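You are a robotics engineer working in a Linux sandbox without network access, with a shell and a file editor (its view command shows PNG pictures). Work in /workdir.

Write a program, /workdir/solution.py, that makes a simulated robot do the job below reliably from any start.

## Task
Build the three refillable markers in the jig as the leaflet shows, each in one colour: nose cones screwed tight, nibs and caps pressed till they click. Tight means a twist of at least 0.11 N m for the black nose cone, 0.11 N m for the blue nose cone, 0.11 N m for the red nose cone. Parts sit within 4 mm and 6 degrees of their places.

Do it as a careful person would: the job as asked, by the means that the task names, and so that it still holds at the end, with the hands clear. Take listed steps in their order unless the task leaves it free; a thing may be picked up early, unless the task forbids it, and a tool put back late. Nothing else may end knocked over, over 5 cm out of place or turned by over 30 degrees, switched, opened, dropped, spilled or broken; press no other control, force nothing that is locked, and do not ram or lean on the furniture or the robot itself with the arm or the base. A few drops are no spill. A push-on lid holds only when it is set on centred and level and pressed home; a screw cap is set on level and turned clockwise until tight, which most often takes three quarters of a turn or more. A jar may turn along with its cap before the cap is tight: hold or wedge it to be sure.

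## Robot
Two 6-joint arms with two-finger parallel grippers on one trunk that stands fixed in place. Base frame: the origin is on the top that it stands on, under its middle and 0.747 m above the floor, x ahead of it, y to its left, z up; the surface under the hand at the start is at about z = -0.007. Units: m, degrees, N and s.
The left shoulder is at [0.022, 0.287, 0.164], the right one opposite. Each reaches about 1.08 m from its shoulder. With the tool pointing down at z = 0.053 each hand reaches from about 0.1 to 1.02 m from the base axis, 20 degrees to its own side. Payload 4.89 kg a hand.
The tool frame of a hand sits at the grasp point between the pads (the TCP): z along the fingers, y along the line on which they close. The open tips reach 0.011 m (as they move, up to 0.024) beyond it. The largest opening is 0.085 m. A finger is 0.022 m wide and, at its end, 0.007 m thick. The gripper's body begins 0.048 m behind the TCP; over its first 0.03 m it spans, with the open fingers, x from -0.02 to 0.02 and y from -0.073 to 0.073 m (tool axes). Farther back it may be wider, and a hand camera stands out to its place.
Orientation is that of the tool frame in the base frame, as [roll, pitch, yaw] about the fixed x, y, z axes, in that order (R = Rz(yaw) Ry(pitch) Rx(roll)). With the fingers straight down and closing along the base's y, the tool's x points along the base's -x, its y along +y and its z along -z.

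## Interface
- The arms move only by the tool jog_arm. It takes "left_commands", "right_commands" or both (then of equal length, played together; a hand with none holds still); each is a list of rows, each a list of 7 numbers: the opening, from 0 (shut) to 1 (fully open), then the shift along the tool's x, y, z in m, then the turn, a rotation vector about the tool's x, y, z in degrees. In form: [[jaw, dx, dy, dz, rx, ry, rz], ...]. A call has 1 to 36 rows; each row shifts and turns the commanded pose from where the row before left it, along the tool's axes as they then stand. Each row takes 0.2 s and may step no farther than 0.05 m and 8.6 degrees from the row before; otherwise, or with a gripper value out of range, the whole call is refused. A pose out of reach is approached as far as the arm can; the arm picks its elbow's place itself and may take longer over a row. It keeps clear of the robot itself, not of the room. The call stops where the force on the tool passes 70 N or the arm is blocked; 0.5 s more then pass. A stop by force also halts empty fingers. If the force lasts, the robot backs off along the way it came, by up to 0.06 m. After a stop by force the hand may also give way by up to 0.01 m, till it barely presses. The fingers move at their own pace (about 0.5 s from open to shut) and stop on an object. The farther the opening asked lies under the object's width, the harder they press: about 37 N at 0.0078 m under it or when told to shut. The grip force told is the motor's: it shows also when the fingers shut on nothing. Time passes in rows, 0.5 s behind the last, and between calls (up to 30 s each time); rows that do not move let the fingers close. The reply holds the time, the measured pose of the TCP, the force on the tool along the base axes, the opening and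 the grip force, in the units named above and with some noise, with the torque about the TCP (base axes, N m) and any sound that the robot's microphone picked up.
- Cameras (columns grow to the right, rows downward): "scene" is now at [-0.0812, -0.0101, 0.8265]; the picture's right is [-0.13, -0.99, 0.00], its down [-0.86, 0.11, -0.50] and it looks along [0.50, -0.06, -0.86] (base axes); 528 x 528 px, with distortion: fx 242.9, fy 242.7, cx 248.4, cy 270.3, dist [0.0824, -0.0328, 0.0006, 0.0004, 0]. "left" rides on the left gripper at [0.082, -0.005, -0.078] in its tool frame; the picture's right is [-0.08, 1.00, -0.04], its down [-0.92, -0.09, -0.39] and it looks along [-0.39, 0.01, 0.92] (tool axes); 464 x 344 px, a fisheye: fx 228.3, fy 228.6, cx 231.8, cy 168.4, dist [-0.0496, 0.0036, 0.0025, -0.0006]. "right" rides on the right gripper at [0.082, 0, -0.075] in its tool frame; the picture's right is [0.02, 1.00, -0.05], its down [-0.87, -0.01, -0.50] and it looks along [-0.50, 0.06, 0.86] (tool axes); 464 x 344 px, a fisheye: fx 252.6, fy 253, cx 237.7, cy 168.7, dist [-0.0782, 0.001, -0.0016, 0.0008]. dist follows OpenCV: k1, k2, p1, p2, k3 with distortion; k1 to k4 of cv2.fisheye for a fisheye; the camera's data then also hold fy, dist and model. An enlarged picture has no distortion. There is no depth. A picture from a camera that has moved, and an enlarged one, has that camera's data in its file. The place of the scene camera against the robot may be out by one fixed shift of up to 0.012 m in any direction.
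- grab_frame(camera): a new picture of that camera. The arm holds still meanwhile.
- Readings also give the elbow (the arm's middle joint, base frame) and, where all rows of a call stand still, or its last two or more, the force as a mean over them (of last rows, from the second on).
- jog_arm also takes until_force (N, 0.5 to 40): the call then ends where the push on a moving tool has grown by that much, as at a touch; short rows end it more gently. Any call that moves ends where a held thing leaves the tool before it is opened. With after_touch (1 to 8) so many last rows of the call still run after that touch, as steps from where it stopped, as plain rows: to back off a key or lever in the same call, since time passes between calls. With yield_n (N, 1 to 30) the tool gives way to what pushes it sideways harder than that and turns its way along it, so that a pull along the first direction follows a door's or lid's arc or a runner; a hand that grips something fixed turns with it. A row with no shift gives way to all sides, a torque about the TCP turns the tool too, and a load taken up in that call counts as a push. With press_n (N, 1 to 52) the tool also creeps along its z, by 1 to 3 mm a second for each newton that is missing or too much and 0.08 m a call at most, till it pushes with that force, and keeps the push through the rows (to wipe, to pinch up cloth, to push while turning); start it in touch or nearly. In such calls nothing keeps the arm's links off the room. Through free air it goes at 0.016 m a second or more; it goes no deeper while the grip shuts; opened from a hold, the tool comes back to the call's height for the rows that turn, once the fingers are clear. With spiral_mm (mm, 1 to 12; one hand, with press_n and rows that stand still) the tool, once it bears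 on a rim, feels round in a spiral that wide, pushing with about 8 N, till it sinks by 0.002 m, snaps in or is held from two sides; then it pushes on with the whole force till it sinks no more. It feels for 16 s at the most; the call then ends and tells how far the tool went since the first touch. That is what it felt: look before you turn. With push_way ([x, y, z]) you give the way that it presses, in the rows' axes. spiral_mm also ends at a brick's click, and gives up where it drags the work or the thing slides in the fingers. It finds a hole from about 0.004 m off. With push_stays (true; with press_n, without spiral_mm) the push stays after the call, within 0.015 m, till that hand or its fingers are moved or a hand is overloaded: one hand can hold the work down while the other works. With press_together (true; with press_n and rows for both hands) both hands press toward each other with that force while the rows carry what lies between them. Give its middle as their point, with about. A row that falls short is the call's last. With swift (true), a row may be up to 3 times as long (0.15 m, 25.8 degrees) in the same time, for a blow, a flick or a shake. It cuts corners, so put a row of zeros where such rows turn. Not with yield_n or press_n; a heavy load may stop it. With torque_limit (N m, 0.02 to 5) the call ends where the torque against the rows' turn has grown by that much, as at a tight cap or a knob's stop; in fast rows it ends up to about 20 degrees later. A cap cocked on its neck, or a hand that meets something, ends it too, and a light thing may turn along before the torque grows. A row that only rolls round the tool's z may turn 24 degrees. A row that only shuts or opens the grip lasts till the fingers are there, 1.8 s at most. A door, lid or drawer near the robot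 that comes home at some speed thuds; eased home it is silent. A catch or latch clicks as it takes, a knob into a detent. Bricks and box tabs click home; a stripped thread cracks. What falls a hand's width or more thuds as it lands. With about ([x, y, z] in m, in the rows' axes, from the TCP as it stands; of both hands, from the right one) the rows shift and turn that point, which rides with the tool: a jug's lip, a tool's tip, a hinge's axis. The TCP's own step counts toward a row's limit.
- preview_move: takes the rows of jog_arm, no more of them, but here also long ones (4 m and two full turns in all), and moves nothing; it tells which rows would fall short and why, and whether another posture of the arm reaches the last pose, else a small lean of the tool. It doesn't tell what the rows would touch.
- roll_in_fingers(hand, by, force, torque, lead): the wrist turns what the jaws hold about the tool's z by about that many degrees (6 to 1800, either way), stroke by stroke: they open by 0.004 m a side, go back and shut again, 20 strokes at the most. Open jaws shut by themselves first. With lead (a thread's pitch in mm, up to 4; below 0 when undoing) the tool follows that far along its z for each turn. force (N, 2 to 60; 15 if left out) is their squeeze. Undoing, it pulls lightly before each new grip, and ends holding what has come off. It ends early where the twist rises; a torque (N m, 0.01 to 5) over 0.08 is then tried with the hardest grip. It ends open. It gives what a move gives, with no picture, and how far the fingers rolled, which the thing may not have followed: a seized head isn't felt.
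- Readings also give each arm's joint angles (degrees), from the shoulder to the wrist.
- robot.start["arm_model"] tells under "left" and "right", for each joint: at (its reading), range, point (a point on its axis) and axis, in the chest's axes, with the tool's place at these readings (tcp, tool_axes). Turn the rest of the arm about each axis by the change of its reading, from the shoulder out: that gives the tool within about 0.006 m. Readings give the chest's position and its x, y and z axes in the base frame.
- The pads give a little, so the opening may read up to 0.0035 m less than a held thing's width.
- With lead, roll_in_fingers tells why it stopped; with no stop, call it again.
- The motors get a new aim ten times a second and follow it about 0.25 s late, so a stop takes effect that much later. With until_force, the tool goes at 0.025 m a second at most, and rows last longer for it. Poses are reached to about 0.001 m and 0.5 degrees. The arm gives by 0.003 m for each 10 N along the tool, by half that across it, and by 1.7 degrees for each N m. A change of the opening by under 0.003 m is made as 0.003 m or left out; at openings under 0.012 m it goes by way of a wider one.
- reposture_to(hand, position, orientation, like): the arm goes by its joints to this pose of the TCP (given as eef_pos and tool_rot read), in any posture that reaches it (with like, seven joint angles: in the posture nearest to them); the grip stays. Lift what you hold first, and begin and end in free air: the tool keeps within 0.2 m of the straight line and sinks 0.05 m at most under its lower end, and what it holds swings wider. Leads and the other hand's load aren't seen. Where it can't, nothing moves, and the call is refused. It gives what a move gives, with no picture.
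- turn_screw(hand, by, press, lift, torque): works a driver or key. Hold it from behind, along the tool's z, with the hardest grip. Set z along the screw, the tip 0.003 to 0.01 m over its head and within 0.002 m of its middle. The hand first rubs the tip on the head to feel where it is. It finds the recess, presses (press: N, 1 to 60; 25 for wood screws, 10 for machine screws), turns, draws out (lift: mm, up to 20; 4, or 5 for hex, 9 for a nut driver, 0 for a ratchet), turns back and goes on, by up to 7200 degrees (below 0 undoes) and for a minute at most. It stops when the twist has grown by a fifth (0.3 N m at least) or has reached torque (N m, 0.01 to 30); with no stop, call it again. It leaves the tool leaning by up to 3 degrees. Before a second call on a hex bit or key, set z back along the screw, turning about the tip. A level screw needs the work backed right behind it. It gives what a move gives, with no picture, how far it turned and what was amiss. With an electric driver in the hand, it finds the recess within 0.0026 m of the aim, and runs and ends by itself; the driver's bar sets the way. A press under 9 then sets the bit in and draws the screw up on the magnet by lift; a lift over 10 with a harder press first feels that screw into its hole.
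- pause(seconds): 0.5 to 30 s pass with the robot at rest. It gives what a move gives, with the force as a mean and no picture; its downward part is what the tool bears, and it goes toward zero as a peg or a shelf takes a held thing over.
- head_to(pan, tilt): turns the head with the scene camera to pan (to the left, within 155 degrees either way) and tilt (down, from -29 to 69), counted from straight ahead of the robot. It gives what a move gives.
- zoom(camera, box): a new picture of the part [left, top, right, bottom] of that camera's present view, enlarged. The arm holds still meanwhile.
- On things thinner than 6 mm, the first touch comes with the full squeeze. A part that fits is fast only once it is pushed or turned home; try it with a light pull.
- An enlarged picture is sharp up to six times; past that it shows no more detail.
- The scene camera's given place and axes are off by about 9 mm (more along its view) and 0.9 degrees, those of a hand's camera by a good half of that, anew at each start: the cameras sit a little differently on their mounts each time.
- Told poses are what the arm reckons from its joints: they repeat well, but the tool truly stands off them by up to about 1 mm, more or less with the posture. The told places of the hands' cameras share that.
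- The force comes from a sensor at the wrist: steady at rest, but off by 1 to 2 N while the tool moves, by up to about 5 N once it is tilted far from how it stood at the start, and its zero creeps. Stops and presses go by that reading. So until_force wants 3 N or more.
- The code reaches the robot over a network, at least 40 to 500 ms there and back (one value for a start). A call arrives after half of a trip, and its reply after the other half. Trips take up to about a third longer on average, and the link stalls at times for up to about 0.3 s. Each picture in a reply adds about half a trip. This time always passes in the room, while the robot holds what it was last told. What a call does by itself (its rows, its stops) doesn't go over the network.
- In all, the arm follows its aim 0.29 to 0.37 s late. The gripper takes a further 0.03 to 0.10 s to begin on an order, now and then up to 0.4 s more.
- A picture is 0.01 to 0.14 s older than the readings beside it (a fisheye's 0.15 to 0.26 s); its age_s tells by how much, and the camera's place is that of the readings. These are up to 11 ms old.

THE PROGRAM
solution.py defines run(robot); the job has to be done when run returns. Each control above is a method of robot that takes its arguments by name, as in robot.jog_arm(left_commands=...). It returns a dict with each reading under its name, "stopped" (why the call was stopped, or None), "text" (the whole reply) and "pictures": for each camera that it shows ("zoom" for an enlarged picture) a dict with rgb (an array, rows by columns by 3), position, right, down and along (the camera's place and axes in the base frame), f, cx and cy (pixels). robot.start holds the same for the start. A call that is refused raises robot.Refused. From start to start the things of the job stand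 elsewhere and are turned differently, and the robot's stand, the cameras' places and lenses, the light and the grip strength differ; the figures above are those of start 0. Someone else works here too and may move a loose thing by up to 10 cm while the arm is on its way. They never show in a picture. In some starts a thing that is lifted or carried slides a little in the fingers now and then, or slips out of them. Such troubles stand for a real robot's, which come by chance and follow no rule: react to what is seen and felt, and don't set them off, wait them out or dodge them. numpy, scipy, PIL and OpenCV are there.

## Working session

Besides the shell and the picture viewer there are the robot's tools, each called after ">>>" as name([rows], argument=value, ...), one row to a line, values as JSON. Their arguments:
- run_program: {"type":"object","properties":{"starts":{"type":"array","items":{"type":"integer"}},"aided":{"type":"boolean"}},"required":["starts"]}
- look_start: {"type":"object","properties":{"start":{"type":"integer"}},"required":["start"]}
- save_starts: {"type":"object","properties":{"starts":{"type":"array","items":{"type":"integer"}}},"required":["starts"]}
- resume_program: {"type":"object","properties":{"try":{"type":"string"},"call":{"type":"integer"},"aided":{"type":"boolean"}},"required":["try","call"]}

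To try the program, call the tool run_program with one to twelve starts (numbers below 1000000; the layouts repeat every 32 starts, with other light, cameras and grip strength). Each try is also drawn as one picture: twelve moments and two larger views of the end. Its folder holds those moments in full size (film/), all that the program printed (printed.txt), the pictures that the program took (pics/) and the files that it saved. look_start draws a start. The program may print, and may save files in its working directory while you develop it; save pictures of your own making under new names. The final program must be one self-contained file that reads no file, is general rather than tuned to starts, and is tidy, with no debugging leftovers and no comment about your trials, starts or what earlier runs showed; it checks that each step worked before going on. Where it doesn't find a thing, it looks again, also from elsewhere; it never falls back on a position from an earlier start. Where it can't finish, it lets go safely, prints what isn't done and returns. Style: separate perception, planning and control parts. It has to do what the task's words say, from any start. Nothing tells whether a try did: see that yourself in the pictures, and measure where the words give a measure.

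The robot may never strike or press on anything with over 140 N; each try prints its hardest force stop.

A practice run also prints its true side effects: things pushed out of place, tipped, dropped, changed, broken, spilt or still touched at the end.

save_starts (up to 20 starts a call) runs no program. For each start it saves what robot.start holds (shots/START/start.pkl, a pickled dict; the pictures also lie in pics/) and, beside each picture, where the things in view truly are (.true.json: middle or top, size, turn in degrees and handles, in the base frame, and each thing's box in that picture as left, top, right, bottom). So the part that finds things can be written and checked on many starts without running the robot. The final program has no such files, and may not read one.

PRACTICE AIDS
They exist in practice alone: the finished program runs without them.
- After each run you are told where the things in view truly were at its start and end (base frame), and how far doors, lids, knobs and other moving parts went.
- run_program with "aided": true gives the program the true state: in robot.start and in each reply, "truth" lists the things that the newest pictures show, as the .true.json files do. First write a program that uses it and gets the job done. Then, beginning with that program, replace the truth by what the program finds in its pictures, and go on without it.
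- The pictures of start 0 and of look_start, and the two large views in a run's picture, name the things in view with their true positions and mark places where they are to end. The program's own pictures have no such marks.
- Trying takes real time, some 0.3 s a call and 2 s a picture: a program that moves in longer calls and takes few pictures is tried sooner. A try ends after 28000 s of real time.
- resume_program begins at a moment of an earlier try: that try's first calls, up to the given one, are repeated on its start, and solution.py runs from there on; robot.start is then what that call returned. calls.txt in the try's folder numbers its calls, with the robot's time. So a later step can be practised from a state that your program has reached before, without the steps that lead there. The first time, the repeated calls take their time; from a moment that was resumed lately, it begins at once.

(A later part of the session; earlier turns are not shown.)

View /workdir/v/a.png

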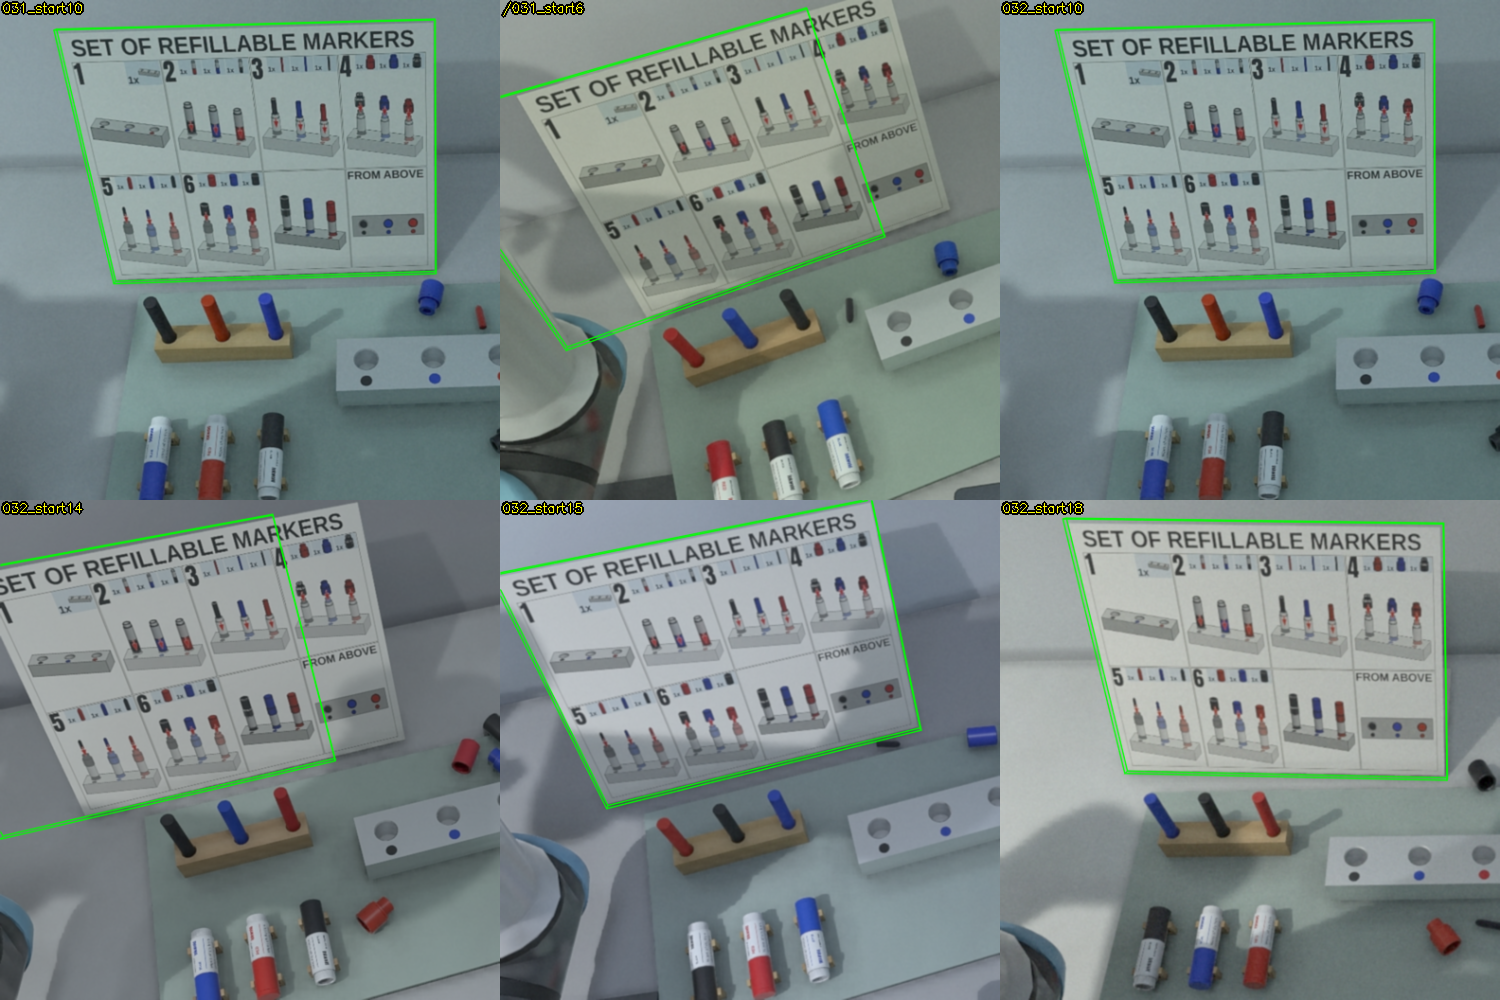

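```bash
cd /workdir && wc -l src/*.py && cat src/a_geometry.py
```

```text
   556 src/a_geometry.py
    67 src/b1_pictures.py
   193 src/b2_fit.py
   179 src/b3_search.py
   123 src/c1_routes.py
   229 src/c2_plans.py
   194 src/d_control.py
   276 src/e1_scout.py
   317 src/e2_builder.py
  2134 total
"""Builds three refillable markers in their jig, in the order of the leaflet:
barrels, ink cartridges, nose cones (screwed tight), nibs and caps (pressed till they click).

Parts of this file: geometry and models, perception, planning, control, and the job itself.
Lengths are in metres and angles in degrees, in the robot's base frame unless said otherwise.
"""
import itertools
from dataclasses import dataclass, replace
from functools import lru_cache

import cv2
import numpy as np
from scipy import ndimage
from scipy.optimize import least_squares
from scipy.spatial.transform import Rotation

HANDS = ("left", "right")
OTHER = {"left": "right", "right": "left"}
COLOURS = ("black", "blue", "red")
X, Y, UP = np.eye(3)
DOWN = np.diag([-1.0, 1.0, -1.0])  # the tool's axes with the fingers straight down


class Trouble(Exception):
    """A step did not work out; it may be tried again."""


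# ======================================================================================
# Geometry and models
# ======================================================================================

def norm(v):
    return np.linalg.norm(v, axis=-1)


def unit(v):
    v = np.asarray(v, float)
    return v / np.maximum(norm(v), 1e-12)[..., None]


def turn(axis, degrees):
    """Rotation matrix (or a stack of them) about an axis."""
    x, y, z = unit(axis)
    k = np.array([[0, -z, y], [z, 0, -x], [-y, x, 0]])
    a = np.radians(degrees)[..., None, None]
    return np.eye(3) + np.sin(a) * k + (1 - np.cos(a)) * (k @ k)


def turn_by(vector):
    return Rotation.from_rotvec(vector).as_matrix()


def angle_between(a, b):
    return np.degrees(np.arccos(np.clip(np.sum(unit(a) * unit(b), -1), -1, 1)))


def turn_onto(a, b):
    """The smallest rotation that takes direction a to direction b."""
    axis = np.cross(a, b)
    return turn(axis if norm(axis) > 1e-9 else axes_about(a)[:, 0], angle_between(a, b))


def axes_about(z):
    """Axes with the given z, whose x is level."""
    x = np.cross(UP, z)
    x = unit(x) if norm(x) > 1e-6 else X
    return np.column_stack([x, np.cross(z, x), z])


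def direction(heading, elevation=0.0):
    h, e = np.radians(heading), np.radians(elevation)
    return np.array([np.cos(h) * np.cos(e), np.sin(h) * np.cos(e), np.sin(e)])


def heading_of(v):
    return np.degrees(np.arctan2(v[1], v[0]))


def wrap(degrees):
    return (degrees + 180.0) % 360.0 - 180.0


def pose(position, axes):
    t = np.eye(4)
    t[:3, :3], t[:3, 3] = axes, position
    return t


def shifted(t, shift):
    return pose(t[:3, 3] + shift, t[:3, :3])


def apply(t, points):
    return np.asarray(points) @ t[:3, :3].T + t[:3, 3]


def distance_between(a, b):
    """How far two poses are apart, and by how many degrees they differ."""
    return norm(a[:3, 3] - b[:3, 3]), np.degrees(Rotation.from_matrix(a[:3, :3].T @ b[:3, :3]).magnitude())


def nudge(twist, about):
    """The motion that shifts by twist[:3] and turns by the rotation vector twist[3:] about a point."""
    axes = turn_by(twist[3:])
    return pose(about + twist[:3] - axes @ about, axes)


def tool_axes(heading, tilt=0.0):
    """Fingers down, then tilted so that they point toward the heading; the camera trails."""
    return turn(UP, heading) @ turn(Y, -tilt) @ DOWN


@dataclass(eq=False)
class Solid:
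    """A box, or a cylinder about its z; its surface is grown by `skin`."""
    name: str
    centre: np.ndarray
    axes: np.ndarray
    half: np.ndarray
    round: bool = False
    skin: float = 0.0

    def distance(self, points):
        p = np.abs((points - self.centre) @ self.axes)
        if self.round:
            d = [np.hypot(p[..., 0], p[..., 1]) - self.half[0], p[..., 2] - self.half[2]]
        else:
            d = [p[..., i] - self.half[i] for i in range(3)]
        outside = np.sqrt(sum(np.maximum(c, 0) ** 2 for c in d))
        return outside + np.minimum(np.maximum.reduce(d), 0) - self.skin

    def blocks(self, eye, points):
        """Whether the solid stands between the eye and each point (n, 3)."""
        start, way = (eye - self.centre) @ self.axes, (points - eye) @ self.axes + 1e-12
        half = self.half + self.skin
        enter, leave = (-np.sign(way) * half - start) / way, (np.sign(way) * half - start) / way
        if self.round:
            square = np.sum(way[:, :2] ** 2, 1)
            nearest = -(way[:, :2] @ start[:2]) / square
            inside = np.sqrt(np.maximum(nearest ** 2 - (start[:2] @ start[:2] - half[0] ** 2) / square, 0))
            enter[:, :2], leave[:, :2] = (nearest - inside)[:, None], (nearest + inside)[:, None]
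        return np.maximum(enter.max(1), 0) < np.minimum(leave.min(1), 1)


def box(name, frame, low, high):
    low, high = np.asarray(low, float), np.asarray(high, float)
    return Solid(name, apply(frame, (low + high) / 2), frame[:3, :3], np.abs(high - low) / 2)


def cylinder(name, a, b, radius, skin=0.0):
    a, b = np.asarray(a, float), np.asarray(b, float)
    half = np.array([radius, radius, norm(b - a) / 2])
    return Solid(name, (a + b) / 2, axes_about(unit(b - a)), half, True, skin)


def capsule(name, a, b, radius):
    return cylinder(name, a, b, 0.0, radius)


def gap_to(solids, points, radii=0.0, enough=0.05):
    """Least distance, up to `enough`, of each set of balls (..., n, 3) from the solids."""
    flat = points.reshape(-1, points.shape[-2], 3)
    middle = (flat.min(1) + flat.max(1)) / 2
    reach = (norm(flat - middle[:, None]) + radii).max(1)
    gap = np.full(len(flat), float(enough))
    for solid in solids:
        near = solid.distance(middle) - reach < gap
        if near.any():
            gap[near] = np.minimum(gap[near], (solid.distance(flat[near]) - radii).min(1))
    return gap.reshape(points.shape[:-2])


# Outlines of the parts at scale 1, as (height, radius) in millimetres from the foot up.
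PROFILES = {
    "barrel": [(0, 12.1), (0.7, 12.7), (44, 12.7), (44.1, 13.1), (89, 13.1), (90, 11.3), (100, 11.3)],
    "cartridge": [(0, 7.4), (0.7, 8), (107.3, 8), (108, 7.4)],
    "cone": [(0, 14.1), (0.9, 14.9), (23, 14.9), (23.8, 14.4), (26.9, 14.3), (27, 10.4), (39.6, 10.4), (40, 10)],
    "nib": [(0, 4.1), (1, 5), (25.5, 5), (28.5, 4.6), (31.5, 3.6), (34, 1.3)],
    "cap": [(0, 13.7), (0.4, 14), (39.6, 14), (41, 12.6)],
    "dot": [(0, 6.7), (0.01, 6.7)],  # the colour dot in front of each hole of the jig
    "mouth": [(0, 8.5), (0.01, 8.5)],  # the dark opening of an empty barrel
}
MOUTH_HEIGHT = 99.3
CONVEX_PIECES = {"barrel": (slice(0, 3), slice(3, 5), slice(5, 7)), "cone": (slice(0, 5), slice(5, 8))}


@dataclass(frozen=True, eq=False)
class Part:
    """A turned part of a marker: `foot` is the middle of its lower end, `axis` points to its upper."""
    kind: str
    colour: str
    scale: float
    foot: np.ndarray
    axis: np.ndarray

    @property
    def name(self):
        return f"{self.colour} {self.kind}"

    @property
    def profile(self):
        return np.array(PROFILES[self.kind]) * self.scale / 1000

    @property
    def length(self):
        return self.profile[-1, 0]

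    @property
    def radius(self):
        return self.profile[:, 1].max()

    @property
    def centre(self):
        return self.at(self.length / 2)

    @property
    def top(self):
        return self.at(self.length)

    @property
    def lowest(self):
        return (self.at(self.profile[:, 0])[:, 2] - self.profile[:, 1] * norm(self.axis[:2])).min()

    @property
    def lean(self):
        return angle_between(self.axis, UP)

    def at(self, height):
        return self.foot + np.multiply.outer(height, self.axis)

    def placed(self, centre, axis):
        return replace(self, foot=centre - axis * self.length / 2, axis=axis)

    def moved(self, t):
        return replace(self, foot=apply(t, self.foot), axis=t[:3, :3] @ self.axis)

    def solids(self):
        if self.kind != "cone":
            return [cylinder(self.name, self.foot, self.top, self.radius)]
        shoulder, neck = self.profile[5]
        return [cylinder(self.name, self.foot, self.at(shoulder), self.radius),
                cylinder(self.name, self.foot, self.top, neck)]

    def surface(self):
        """Points spread over the part's side."""
        ring = turn(self.axis, np.arange(0, 360, 30)) @ axes_about(self.axis)[:, 0] * self.radius
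        heights = np.linspace(0, self.length, int(self.length / 0.012) + 2)
        return (self.at(heights)[:, None] + ring).reshape(-1, 3)


def solids_of(parts):
    return [solid for part in parts for solid in part.solids()]


@dataclass(frozen=True)
class Step:
    """How one kind of part goes in. Sizes are in millimetres at scale 1; heights count from the barrel's foot."""
    entry: float  # the top of what is there before it
    caught: float  # with its foot below this, the part is in and may be let go
    rest: float  # where its foot comes to rest by its own weight
    seat: float  # the height of its foot when it is home
    holds: tuple  # how far above its foot it may be held, best first
    slants: tuple  # angles between the fingers and its axis, best first


STEPS = {  # in the order of the leaflet
    "barrel": Step(34, 14, 0, 0, (57, 52, 62, 68), (55, 62, 48, 70, 80)),
    "cartridge": Step(100.8, 96.5, 93, 5.2, (88, 70, 55), (55, 65, 45, 80)),
    "cone": Step(113.3, 99.5, 97, 90.2, (17, 12, 23, 6), (62, 70, 54, 80, 88)),
    "nib": Step(130.2, 125, 118, 116.4, (27.5, 24, 19), (80, 75, 85, 90)),
    "cap": Step(150.6, 125, 119.5, 117.4, (23, 18, 30, 36), (62, 70, 54, 80, 88)),
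}


@dataclass(frozen=True, eq=False)
class Jig:
    """`frame` is at the middle of the jig's underside, with y along its holes; `colours` go with rising y."""
    frame: np.ndarray
    scale: float
    colours: tuple

    HEIGHT, PITCH, DOT_X, HOLE_X, FLOOR = 0.042, 0.08, -0.024, 0.005, 0.008

    @classmethod
    def under(cls, dots, colours):
        """The jig that has these three dots, which are on the side toward the robot."""
        if np.cross(dots[2] - dots[0], UP) @ dots[1] < 0:
            dots, colours = dots[::-1], colours[::-1]
        scale, axes = norm(dots[2] - dots[0]) / (2 * cls.PITCH), turn(UP, heading_of(dots[2] - dots[0]) - 90)
        return cls(pose(np.mean(dots, 0) - axes @ [cls.DOT_X, 0, cls.HEIGHT] * scale, axes), scale, tuple(colours))

    def point(self, colour, x, z):
        return apply(self.frame, self.scale * np.array([x, self.PITCH * (self.colours.index(colour) - 1), z]))

    def floor(self, colour):
        return self.point(colour, self.HOLE_X, self.FLOOR)

    @property
    def dots(self):
        return [Part("dot", c, self.scale, self.point(c, self.DOT_X, self.HEIGHT), UP) for c in self.colours]

    def moved(self, t):
        return replace(self, frame=t @ self.frame)

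    def solids(self):
        return [box("jig", self.frame, *self.scale * np.array([(-0.035, -0.115, 0), (0.035, 0.115, self.HEIGHT)]))]


@dataclass(frozen=True, eq=False)
class Board:
    """The parts board with its racks; `frame` is on its top, under the jig's middle. Sizes are in millimetres."""
    frame: np.ndarray
    scale: float

    LOW, HIGH = (-180, -380, -9), (140, 380, 0)
    SLOTS = (190, 255, 320)
    CRADLE_X, CRADLE_Z, RACK_X, RACK_FLOOR = -106, 20, 49, 4

    def point(self, x, y, z):
        return apply(self.frame, np.array([x, y, z]) * self.scale / 1000)

    def box(self, name, low, high):
        return box(name, self.frame, *np.array([low, high]) * self.scale / 1000)

    @property
    def table(self):
        return self.point(*self.LOW)[2]

    def beyond_edge(self, points):
        return self.box("", (*self.LOW[:2], -1e4), (*self.HIGH[:2], 1e4)).distance(points)

    def levels_near(self, point):
        """The heights of what a thing near this place may lie on."""
        beyond = self.beyond_edge(point)
        return [self.frame[2, 3]] * int(beyond < 0.015) + [self.table] * int(beyond > -0.015)

    def racks(self):
        cradles = [self.box("cradle", (x - 3.5, y - 17.5, 0), (x + 3.5, y + 17.5, 19))
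                   for x in (self.CRADLE_X - 30, self.CRADLE_X + 30) for y in self.SLOTS]
        return cradles + [self.box("rack", (32, 168, 0), (66, 342, 34)), self.box("rack", (-35, -336, 0), (-8, -174, 16))]

    def bounds(self):
        """The ground, and the walls behind and to the right of the work."""
        return [self.box("table", (-2000, -2000, -200), (2000, 2000, self.LOW[2])), self.box("board", self.LOW, self.HIGH),
                box("wall", self.frame, (0.375, -2, 0), (1, 2, 2)), box("wall", self.frame, (-2, -1.5, 0), (1, -0.725, 2))]


LEAFLET_FACE = pose((-0.0965, 0, 0.004), turn(Y, 30))  # from the middle of its foot; the face is an A3 sheet


def leaflet_solids(frame):
    return [box("leaflet", frame @ LEAFLET_FACE, (-0.002, -0.213, -0.004), (0.006, 0.213, 0.305)),
            box("leaflet", frame, (-0.097, -0.213, 0), (0.1, 0.213, 0.004)),
            box("leaflet", frame, (0.02, -0.06, 0), (0.1, 0.06, 0.2))]


FULL_OPENING = 0.085
PAD_HALF_WIDTH = 0.011
PAD_LENGTH = 0.0375


def tip_reach(opening):
    """How far the finger tips stand beyond the TCP; the fingers swing on parallel links."""
    return np.sqrt(0.0575 ** 2 - (opening / 2 - 0.0055) ** 2) - 0.0332


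def between(a, b, step):
    a, b = np.asarray(a, float), np.asarray(b, float)
    return np.linspace(a, b, int(np.ceil(norm((b - a)[:3]) / step)) + 1)


def finger_joints(opening):
    """(y, z) of a finger's inner knuckle, outer knuckle and outer elbow in the tool frame."""
    h, tip = opening / 2, tip_reach(opening)
    return (h + 0.0075, tip - 0.046), (h + 0.026, tip - 0.053), (0.059 + 0.24 * h, -0.068 - 0.6 * h)


@lru_cache(maxsize=None)
def hand_balls(opening_mm):
    """The fingers, and the rest of the hand, as balls (x, y, z, radius) in the tool frame."""
    opening = opening_mm / 1000
    h, tip, w = opening / 2, tip_reach(opening), PAD_HALF_WIDTH
    inner, outer, elbow = finger_joints(opening)
    finger = [between((0, y, tip, 0), (w, y, tip, 0), 0.004) for y in (h, h + 0.0075)]
    finger += [between((w, y, tip - 0.004, 0), (w, y, tip - PAD_LENGTH, 0), 0.005) for y in (h, h + 0.0075)]
    finger += [between((x * 0.008, h + 0.0135, tip - 0.006, 0), (x * 0.0135, h + 0.031, tip - 0.049, 0), 0.006)
               for x in (0, 1)]
    finger += [between((0.005, *joint, 0.0068), (x, *joint, 0.0068), 0.009)
               for joint, x in ((inner, 0.0135), (outer, 0.009))]
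    links = [between((0.007, *outer, 0.009), (0.007, *elbow, 0.009), 0.01)[1:],
             between((0.012, *inner, 0.009), (0.012, 0.013, -0.08, 0.009), 0.012)[1:]]
    body = [(0, 0.012, -0.07, 0.023), (0, -0.012, -0.07, 0.023), (0, 0.023, -0.09, 0.024), (0, -0.023, -0.09, 0.024),
            (0, 0, -0.125, 0.043), (0, 0, -0.15, 0.042), (0, 0, -0.18, 0.042),
            (-0.04, 0, -0.1, 0.024), (-0.04, 0, -0.118, 0.024), (0.055, 0, -0.122, 0.014), (0.085, 0, -0.104, 0.03)]
    mirrors = [np.array([sx, sy, 1, 1]) for sx in (1, -1) for sy in (1, -1)]
    finger, links = (np.unique(np.vstack([np.vstack(p) * m for m in mirrors]) + 0.0, axis=0) for p in (finger, links))
    return finger, np.vstack([links, body])


def hand_solids(tool, opening):
    """The hand as boxes and cylinders: what it hides from a camera, and what the other arm avoids."""
    h, tip, w = opening / 2, tip_reach(opening), PAD_HALF_WIDTH
    inner, outer, elbow = finger_joints(opening)
    solids = [box("hand", tool, (-0.02, -0.03, -0.105), (0.02, 0.03, -0.05)),
              box("hand", tool, (-0.02, -0.044, -0.105), (0.02, 0.044, -0.07)),
              box("hand", tool, (-0.054, -0.018, -0.13), (0, 0.018, -0.086)),
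              cylinder("hand", *apply(tool, [(0, 0, -0.102), (0, 0, -0.2)]), 0.039),
              capsule("camera", *apply(tool, [(0.06, 0, -0.118), (0.086, 0, -0.104)]), 0.026)]
    for s in (1, -1):
        solids += [box("finger", tool, (-w, s * h, tip - 0.04), (w, s * (h + 0.0075), tip)),
                   box("finger", tool, (-0.009, s * h, tip - 0.045), (0.009, s * (h + 0.0135), tip - 0.006))]
        for a, b, wide in ((inner, outer, 0.0135), (outer, elbow, 0.0135), (inner, (0.013, -0.08), 0.0195),
                           (elbow, (0.03, -0.088), 0.008)):
            a, b = np.array([0, s * a[0], a[1]]), np.array([0, s * b[0], b[1]])
            along = unit(b - a)
            frame = tool @ pose(a, np.column_stack([X, np.cross(along, X), along]))
            solids.append(box("finger", frame, (-wide, -0.007, -0.007), (wide, 0.007, norm(b - a) + 0.007)))
    return solids


POST = [cylinder("post", (0, 0, -0.02), (0, 0, 0.09), 0.056),
        box("post", np.eye(4), (-0.13, -0.028, 0.075), (0.075, 0.028, 0.12)),
        capsule("post", (-0.005, 0, 0.1), (-0.14, 0, 0.8), 0.03),
        capsule("post", (-0.15, 0, 0.85), (-0.11, 0, 0.85), 0.08)]


class ArmModel:
    """Kinematics of one arm. A posture is the TCP's place with the wrist's pitch, swing and roll."""
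    SWING_RANGE = (-52.0, 72.0)  # from the hand lying beside the forearm to the wrist nearly straight

    def __init__(self, model, chest):
        point, axis = np.array(model["point"]), np.array(model["axis"])
        side = axis[1]
        in_plane = lambda v: norm(v - (v @ side) * side)
        self.base = point[0] + chest
        self.upper, self.fore = in_plane(point[3] - point[1]), in_plane(point[4] - point[3])
        self.shoulder_offset, self.fore_offset, self.offset = (point[[1, 3, 5]] - point[0]) @ side
        self.link = abs((point[6] - point[5]) @ axis[5])
        self.hand = abs((np.array(model["tcp"]) - point[5]) @ axis[6])
        self.range = np.array(model["range"])[[0, 1, 3, 4, 6]] + [6, -6]

    def posture(self, tools):
        """Postures (n, 6) for tool poses (n, 4, 4)."""
        tools = np.reshape(tools, (-1, 4, 4))
        wrist = tools[:, :3, 3] - self.hand * tools[:, :3, 2] - self.base
        heading = np.arctan2(wrist[:, 1], wrist[:, 0]) - np.arcsin(np.clip(self.offset / norm(wrist[:, :2]), -1, 1))
        back = turn(UP, -np.degrees(heading))
        m = back @ tools[:, :3, :3] @ DOWN
        ahead = np.sum(back[:, 0] * (tools[:, :3, 3] - self.base), 1) > 0  # else the swing counts as out of range
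        swing = np.where(ahead, -np.arcsin(np.clip(m[:, 1, 2], -1, 1)), np.pi / 2)
        angles = [np.arctan2(m[:, 0, 2], m[:, 2, 2]), swing, np.arctan2(m[:, 1, 0], m[:, 1, 1])]
        return np.column_stack([tools[:, :3, 3], *np.degrees(angles)])

    def solve(self, postures):
        """For postures (n, 6): the tool poses, the links' ends, and the degrees left to the joints' limits."""
        postures = np.reshape(postures, (-1, 6))
        place, (pitch, swing, roll) = postures[:, :3] - self.base, postures[:, 3:].T
        pitched = turn(Y, pitch)
        swung = pitched @ turn(X, swing)
        hand = pitched[:, :, 0] * self.link - swung[:, :, 2] * self.hand + Y * self.offset
        ahead = np.sqrt(np.maximum(norm(place[:, :2]) ** 2 - hand[:, 1] ** 2, 0))
        heading = np.degrees(np.arctan2(place[:, 1], place[:, 0]) - np.arctan2(hand[:, 1], ahead))
        r, z = ahead - hand[:, 0], place[:, 2] - hand[:, 2]
        bend = np.arccos(np.clip((r * r + z * z - self.upper ** 2 - self.fore ** 2) / (2 * self.upper * self.fore), -1, 1))
        lean = np.arctan2(r, z) - np.arctan2(self.fore * np.sin(bend), self.upper + self.fore * np.cos(bend))
        joints = np.column_stack([heading, np.degrees(lean), np.degrees(bend), np.degrees(lean + bend) - pitch, roll])
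        slack = np.minimum(joints - self.range[:, 0], self.range[:, 1] - joints).min(1)
        outward = swing * np.sign(self.offset)
        slack = np.minimum.reduce([slack, outward - self.SWING_RANGE[0], self.SWING_RANGE[1] - outward,
                                   np.degrees(bend) - 20])
        slack[np.minimum(ahead, r + self.link * pitched[:, 0, 0]) < 0.06] = -90
        frame = turn(UP, heading)
        out, side = frame[:, :, 0], frame[:, :, 1]
        tools = np.tile(np.eye(4), (len(postures), 1, 1))
        tools[:, :3, :3], tools[:, :3, 3] = frame @ swung @ turn(UP, roll) @ DOWN, postures[:, :3]
        base = np.broadcast_to(self.base, out.shape)
        elbow = base + self.upper * (out * np.sin(lean)[:, None] + UP * np.cos(lean)[:, None])
        wrist = base + out * r[:, None] + UP * z[:, None]
        link, along = (frame @ pitched)[:, :, 0], tools[:, :3, 2]
        second = wrist + side * self.offset
        third = second + link * self.link
        inward = side * np.sign(self.offset)
        upper, fore = side * self.shoulder_offset, side * self.fore_offset
        ends = [(base - UP * 0.16, base + UP * 0.02), (base, base + upper + inward * 0.02),
                (base + upper, elbow + upper), (elbow + upper + inward * 0.02, elbow + inward * 0.015),
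                (elbow + fore, wrist + fore), (wrist - inward * 0.025, second), (second - link * 0.025, third),
                (third - along * 0.025, third + along * 0.06)]
        return tools, np.array(ends).transpose(2, 0, 1, 3), slack

    RADII = (0.068, 0.068, 0.054, 0.065, 0.044, 0.046, 0.046, 0.046)

    def foot_solids(self):
        foot = pose((*self.base[:2], 0), np.eye(3))
        return [box("arm's foot", foot, (-0.101, -0.101, -0.03), (0.101, 0.101, 0.002)),
                cylinder("arm's foot", foot[:3, 3], foot[:3, 3] + UP * 0.02, 0.078),
                cylinder("arm's foot", foot[:3, 3], foot[:3, 3] + UP * 0.07, 0.063)]

    def link_solids(self, tool):
        ends = self.solve(self.posture(tool))[1][0]
        return [capsule("arm", a, b, radius) for (a, b), radius in zip(ends, self.RADII)]

    def link_balls(self, ends, links):
        """Balls that fill the given links: their middles (n, m, 3) and radii (m)."""
        counts = (4, 4, 12, 4, 12, 5, 4, 3)
        middles = [np.linspace(ends[:, i, 0], ends[:, i, 1], counts[i], axis=1) for i in links]
        return np.concatenate(middles, 1), np.concatenate([[self.RADII[i]] * counts[i] for i in links])

    def self_gap(self, ends, points, radii, links):
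        """Least distance of balls (n, m, 3) from the given links of the same postures."""
        gaps = []
        for i in links:
            a, d = ends[:, i, :1], ends[:, i, 1:] - ends[:, i, :1]
            share = np.clip(np.sum((points - a) * d, -1) / np.sum(d * d, -1), 0, 1)
            gaps.append((norm(points - a - share[..., None] * d) - radii).min(1) - self.RADII[i])
        return np.min(gaps, 0)


class Bench:
    """What is known of the things on the table. Room that has not been looked at yet counts as taken."""

    def __init__(self, arms):
        self.stand = POST + [solid for arm in arms for solid in arm.foot_solids()]
        self.unseen = [box("unseen", np.eye(4), (-2, -2, -1), (2, 2, 0.07))]
        self.leaflet = [box("leaflet", np.eye(4), (0.3, -2, -1), (2, 2, 0.29))]
        self.cloths = []
        self.cloth_give = 0.0  # how deep the hand may brush into cloth
        self.jig = self.board = None
        self.loose = {}  # the parts that are neither held nor built in, by name
        self.heights = {colour: {} for colour in COLOURS}  # of each kind of part that a marker has, as in STEPS
        self.axes = {colour: UP for colour in COLOURS}  # a marker may lean a little in its hole

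    def in_marker(self, kind, colour, height):
        """The part in line with its marker, with its foot at a height as in STEPS."""
        scale, axis = self.jig.scale, self.axes[colour]
        return Part(kind, colour, scale, self.jig.floor(colour) + axis * height * scale / 1000, axis)

    def height_of(self, part):
        return (part.foot - self.jig.floor(part.colour))[2] * 1000 / self.jig.scale

    def marker(self, colour):
        return [self.in_marker(kind, colour, height) for kind, height in self.heights[colour].items()]

    def parts(self):
        return [*self.loose.values(), *(part for colour in COLOURS for part in self.marker(colour))]

    def solids(self, without=()):
        solids = self.stand + self.unseen + self.leaflet + solids_of(self.parts())
        solids += [replace(cloth, skin=-self.cloth_give) for cloth in self.cloths]
        if self.board is not None:
            solids += self.board.bounds() + self.board.racks() + self.jig.solids()
        return [solid for solid in solids if solid.name not in without]

    def hiders(self, parts=()):
        """What may hide these parts from a camera."""
        under = ["jig"] * any(part.kind == "dot" for part in parts)
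        return self.solids(["unseen", "table", "board", "wall", "cloth", *under, *(part.name for part in parts)])
```

```bash
cd /workdir && cat src/b3_search.py; cat /tmp/t26.py
```

```text
def find_leaflet(picture, board):
    """The frame of the leaflet, which stands behind the board, from its printed grid; None if it doesn't show."""
    green = np.log(picture.rgb[..., 1] + 8)
    lines = np.clip(cv2.morphologyEx(green, cv2.MORPH_BLACKHAT, disc(5)) / 0.05 - 0.3, 0, 1)
    lines = cv2.GaussianBlur(lines, (0, 0), 1.0) - cv2.GaussianBlur(lines, (0, 0), 4.0)
    pixels = np.moveaxis(np.mgrid[:len(green), :len(green.T)][::-1], 0, -1)[::4, ::4]
    clear = picture.shows(picture.place + picture.ray(pixels) * norm(board.frame[:3, 3] - picture.place))
    clear = cv2.resize(clear.astype(np.float32), green.shape[::-1])
    clues = replace(picture, rgb=np.dstack([lines * clear, clear, clear]))
    grid = [(0, y, z) for y in np.arange(-2, 3) * 0.101 for z in np.linspace(0.012, 0.266, 16)]
    grid += [(0, y, z) for y in np.linspace(-0.195, 0.195, 24) for z in (0.007, 0.139, 0.271)]
    grid = apply(LEAFLET_FACE, grid)
    best = (0.0, board.frame @ pose((0.255, 0.2, board.table - board.frame[2, 3]), np.eye(3)))
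    for span, step, turns in (((0.06, 0.13), 0.002, np.arange(-7, 8.0)), ((0.003, 0.003), 0.0005, (-0.5, 0, 0.5))):
        shifts = np.mgrid[-span[0]:span[0]:step, -span[1]:span[1]:step, 0:1].reshape(3, -1).T @ board.frame[:3, :3].T
        for frame in [best[1] @ pose((0, 0, 0), turn(UP, degrees)) for degrees in turns]:
            found, seen, _ = clues.sample(picture.project(apply(frame, grid) + shifts[:, None])).mean(1).T
            scores = found / np.maximum(seen, 0.6)
            best = max(best, (scores.max(), shifted(frame, shifts[scores.argmax()])), key=lambda b: b[0])
    return best[1] if best[0] > 0.16 else None


def find_cloths(pictures, board):
    """Yellow cloth on the table, as a few discs that cover it."""
    step = 0.004
    ground = apply(board.frame, np.moveaxis(np.mgrid[-0.35:0.38:step, -0.72:0.5:step, 0:1], 0, -1)[:, :, 0])
    votes = np.zeros(ground.shape[:2])
    for picture in pictures:
        votes += picture.shows(ground, board.racks()) * np.sign(tint(picture.sample(picture.project(ground)), "yellow") - 0.6)
    cloth = cv2.morphologyEx((votes > 0).astype(np.uint8), cv2.MORPH_CLOSE, disc(5))
    depth, solids = ndimage.distance_transform_edt(cloth) * step, []
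    while depth.max() > 0.012 and len(solids) < 10:
        middle, radius = ground[np.unravel_index(depth.argmax(), depth.shape)], depth.max()
        solids.append(cylinder("cloth", middle - UP * 0.01, middle + UP * min(0.055, 0.008 + radius), radius))
        depth[norm(ground - middle) + depth < radius + 0.02] = 0
    return solids


def attitudes(kind, colour, scale, place):
    """The ways in which a loose part may rest on the ground at a place."""
    part = Part(kind, colour, scale, place, UP)
    rests = [(part.radius, direction(heading)) for heading in range(0, 180 if kind == "cartridge" else 360, 12)]
    if kind in ("cone", "cap"):
        rests += [(part.length / 2, UP), (part.length / 2, -UP)]
    return [part.placed(place + UP * height, axis) for height, axis in rests]


def resting_freedom(part, shift=0.003):
    """A resting part may slide and turn, but hardly sink or tip."""
    if abs(part.axis[2]) > 0.9:
        return freedom((shift, shift, 0.0004), (1, 1, 0))
    return freedom((shift, shift, 0.0004), (0, 0.3, 10), turn(UP, heading_of(part.axis)))


def flipped(part):
    return part.placed(part.centre, -part.axis)


def slide_onto(part, clues, pixels, middle):
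    """Slides a part over the ground to the pixel at which its outline meets the most edges: (score, part)."""
    anchor = part.at(part.length / (4 if part.kind == "barrel" else 2))
    part = replace(part, foot=part.foot + clues.on_level(middle, anchor[2]) - anchor)
    points, normals, coloured = outline(part, clues)
    rim = clues.project(points[coloured]) - middle
    scores = (np.sum(clues.sample(pixels[:, None] + rim)[..., :2] * normals[coloured], -1).mean(1)
              + 0.5 * clues.sample(pixels[:, None] + 0.7 * rim)[..., 2].mean(1))
    start, end = clues.on_level([middle, pixels[scores.argmax()]], anchor[2])
    return scores.max(), replace(part, foot=part.foot + end - start)


def search(picture, kinds, colour, board, solids, within=None):
    """All places where the picture seems to show a loose part of these kinds: (score, part), best first."""
    level = board.frame[2, 3] + 0.008
    size = picture.pixel_size(picture.focus)
    mask = cv2.morphologyEx(colour_masks(picture)[colour], cv2.MORPH_CLOSE, disc(0.007 / size))
    fall = -np.stack(np.gradient(cv2.GaussianBlur(tint(picture.rgb, colour), (0, 0), 0.0007 / size))[::-1], -1)
    fall /= (norm(fall) + 80 * size)[..., None]
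    clues = replace(picture, rgb=np.dstack([fall, mask]).astype(np.float32))
    every, found = max(1, int(0.0013 / size)), []
    for kind in kinds:
        window, share = {"nib": (0.006, 0.85), "cartridge": (0.01, 0.7)}.get(kind, (0.022, 0.5))
        labels, count = ndimage.label(ndimage.uniform_filter(mask.astype(float), int(window / size) | 1) > share)
        for label in range(1, count + 1):
            pixels = np.argwhere(labels[::every, ::every] == label)[:, ::-1] * every
            places = picture.on_level(pixels, level)
            pixels = pixels[picture.shows(places, solids) & (within is None or within.distance(places) < 0)]
            if not len(pixels):
                continue
            pixels, middle = pixels[::1 + len(pixels) // 900], np.median(pixels, 0)
            for ground in board.levels_near(picture.on_level(middle, level)):
                shapes = attitudes(kind, colour, board.scale, np.r_[picture.on_level(middle, level)[:2], ground])
                guesses = sorted((slide_onto(part, clues, pixels, middle) for part in shapes), key=lambda g: -g[0])
                guesses = [part for score, part in guesses[:3] if score > 0.65]
                found += [assess(part, [picture], resting_freedom(part), solids, 0.0015)
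                          for part in guesses + [flipped(part) for part in guesses[:1]]]
    return sorted(found, key=lambda f: -f[0])


def overlap(a, b):
    cores = [part.at(np.linspace(0.2, 0.8, 7) * part.length) for part in (a, b)]
    return norm(cores[0][:, None] - cores[1]).min() < 0.7 * (a.radius + b.radius)


def best_set(found, least=0.45):
    """Of scored guesses, one part of each kind at most, such that none overlap and the sum is the highest."""
    choices = {}
    for score, part in sorted(found, key=lambda f: -f[0]):
        rivals = choices.setdefault(part.kind, [])
        if score > least and len(rivals) < 4 and not any(overlap(part, other) for _, other in rivals):
            rivals.append((score * (0.5 if part.kind == "nib" else 1), part))
    sets = ([c for c in chosen if c] for chosen in itertools.product(*(c + [None] for c in choices.values())))
    apart = (s for s in sets if not any(overlap(a[1], b[1]) for a, b in itertools.combinations(s, 2)))
    return [part for _, part in max(apart, key=lambda s: sum(score for score, _ in s))]


def racked(kind, colour, board):
    """The ways in which a barrel may lie in the cradles, or a cartridge stand in the rack."""
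    part = Part(kind, colour, board.scale, UP, UP)
    if kind == "cartridge":
        return [replace(part, foot=board.point(board.RACK_X, y, board.RACK_FLOOR)) for y in board.SLOTS]
    return [part.placed(board.point(board.CRADLE_X, y, board.CRADLE_Z), way * board.frame[:3, 0])
            for y in board.SLOTS for way in (1, -1) if kind == "barrel"]


def filled(part, picture, solids):
    """The share of the part's coloured face that has its colour in the picture."""
    points, _, coloured = outline(part, picture)
    face = np.linspace(points[coloured].mean(0), points[coloured], 7)[2:-1].reshape(-1, 3)
    face = face[picture.shows(face + unit(picture.place - part.centre) * 0.002, solids)]
    columns, rows = np.rint(picture.project(face)).astype(int).T
    return colour_masks(picture)[part.colour][rows, columns].sum() / max(len(face), 40)


def assess(part, pictures, free, solids, reach=0.002):
    """Fits a guess to the pictures: (score, part)."""
    fit = fit_outlines([part], pictures, free, reach, solids)
    part = part.moved(fit.motion)
    colour = np.mean([filled(part, picture, solids) for picture in pictures])
    return fit.match * min(1, 0.45 + fit.count / (85 * len(pictures)), 0.3 + colour), part


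def locate(part, pictures, board, solids):
    """Where close pictures show a loose part that is expected about here: (score, part)."""
    near = cylinder("", part.centre - UP, part.centre + UP, 0.015 + part.length / 2)
    guesses = [part, flipped(part)]
    for picture in pictures:
        guesses += [guess for _, guess in search(picture, [part.kind], part.colour, board, solids, near)[:2]]
    score, best = max((assess(guess, pictures, resting_freedom(guess), solids, 0.003) for guess in guesses),
                      key=lambda found: found[0])
    propped = [assess(guess, pictures, freedom(0.004, 10), solids, 0.004) for guess in (best, flipped(best))]
    score, best = max([(score, best)] + [(score - 0.12, guess) for score, guess in propped], key=lambda found: found[0])
    return score, flipped(best) if best.kind == "cartridge" and best.axis[2] < 0 else best


def facing(part, picture):
    """How squarely the picture shows one end of the part, from 0 to 1."""
    return abs(unit(picture.place - part.centre) @ part.axis)


def wrong_way_round(cap, picture):
    """Whether the open end of the cap is not at its foot; the bore looks much darker than the rim around it."""
    top_shows = cap.axis @ (picture.place - cap.centre) > 0
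    around = turn(cap.axis, np.arange(0, 360, 10)) @ axes_about(cap.axis)[:, 0] * cap.radius
    rings = (cap.top if top_shows else cap.foot) + np.multiply.outer([0.2, 0.4, 0.6, 0.87], around)
    light = np.log(picture.sample(picture.project(rings)).min(-1) + 4)
    hollow = np.median(light[3]) - np.percentile(light[:3], 30) > 0.52
    return hollow == top_shows


def fit_held(part, picture, tool, solids):
    """How a part sits between the fingers: (match, part). It counts as slid, or tipped too, only if that fits clearly better."""
    across = unit(np.cross(tool[:3, 1], part.centre - picture.place))
    axes = np.column_stack([across, tool[:3, 1], np.cross(across, tool[:3, 1])])  # z is the depth, which hardly shows
    fits = [(fit_outlines([part], [picture], freedom((shift, 0.0005, 0.0002), (0.3, tip, 0.3), axes), reach, solids), odds)
            for shift, tip, reach, odds in ((0.0004, 0.2, 0.001, 0), (0.004, 0.3, 0.005, 0.05), (0.004, 8, 0.007, 0.22))]
    fit = max(fits, key=lambda f: f[0].match - f[1])[0]
    return fit.match, part.moved(fit.motion)
exec(open('/workdir/dev/rep.py').read())
ims=[];D=[]
for d in sorted(glob.glob('/workdir/runs/03[012]_*')):
    R=recs(d); lf=next(t for x in R for n,t in x.get('truth',{}).items() if 'leaflet' in n)
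    r=next(r for r in R if r['tag']=='add'); b=restore(r); c=b.bench.leaflet[1] if len(b.bench.leaflet)>1 else None; B=b.bench.board
    LF=pose([*lf['centre'][:2],lf['foot_top_z'][0]],turn(UP,lf['yaw']+90)); rel=np.linalg.inv(B.frame)@LF
    print(d[-11:],'scale %.3f'%B.scale,'rel',rel[:3,3].round(3),round(heading_of(rel[:3,0]),1),lf['size'],'err',c and ((c.centre-LF[:3,3])[:2]*1000).round(0),c and round(heading_of(c.axes[:,0])-heading_of(LF[:3,0]),1),c and c.skin)
    S=[x for x in R if x.get('cam')=='scene'][:3]; x=S[-1]; p=picture(x); pj=picture(S[-2])
    dots=find_dots(pj,b.bench.jig.dots[1].foot[2]); p=p.corrected(calibrate([sighting(pj,dots,np.eye(4))],b.bench.jig,1e-5,pj.place)[0])
    D.append((d[-11:],dict(vars(replace(p,blockers=[vars(s) for s in p.blockers]))),vars(B),LF))
    im=bgr(p); wire(im,p,b.bench.leaflet[0]); ims.append((im,d[-11:]))
pickle.dump(D,open('/tmp/leaf.pkl','wb'))
sheet([i for i in ims if i[1].endswith(('t14','t6','t10','t15','t18'))],'v/a.png',3,500)
```

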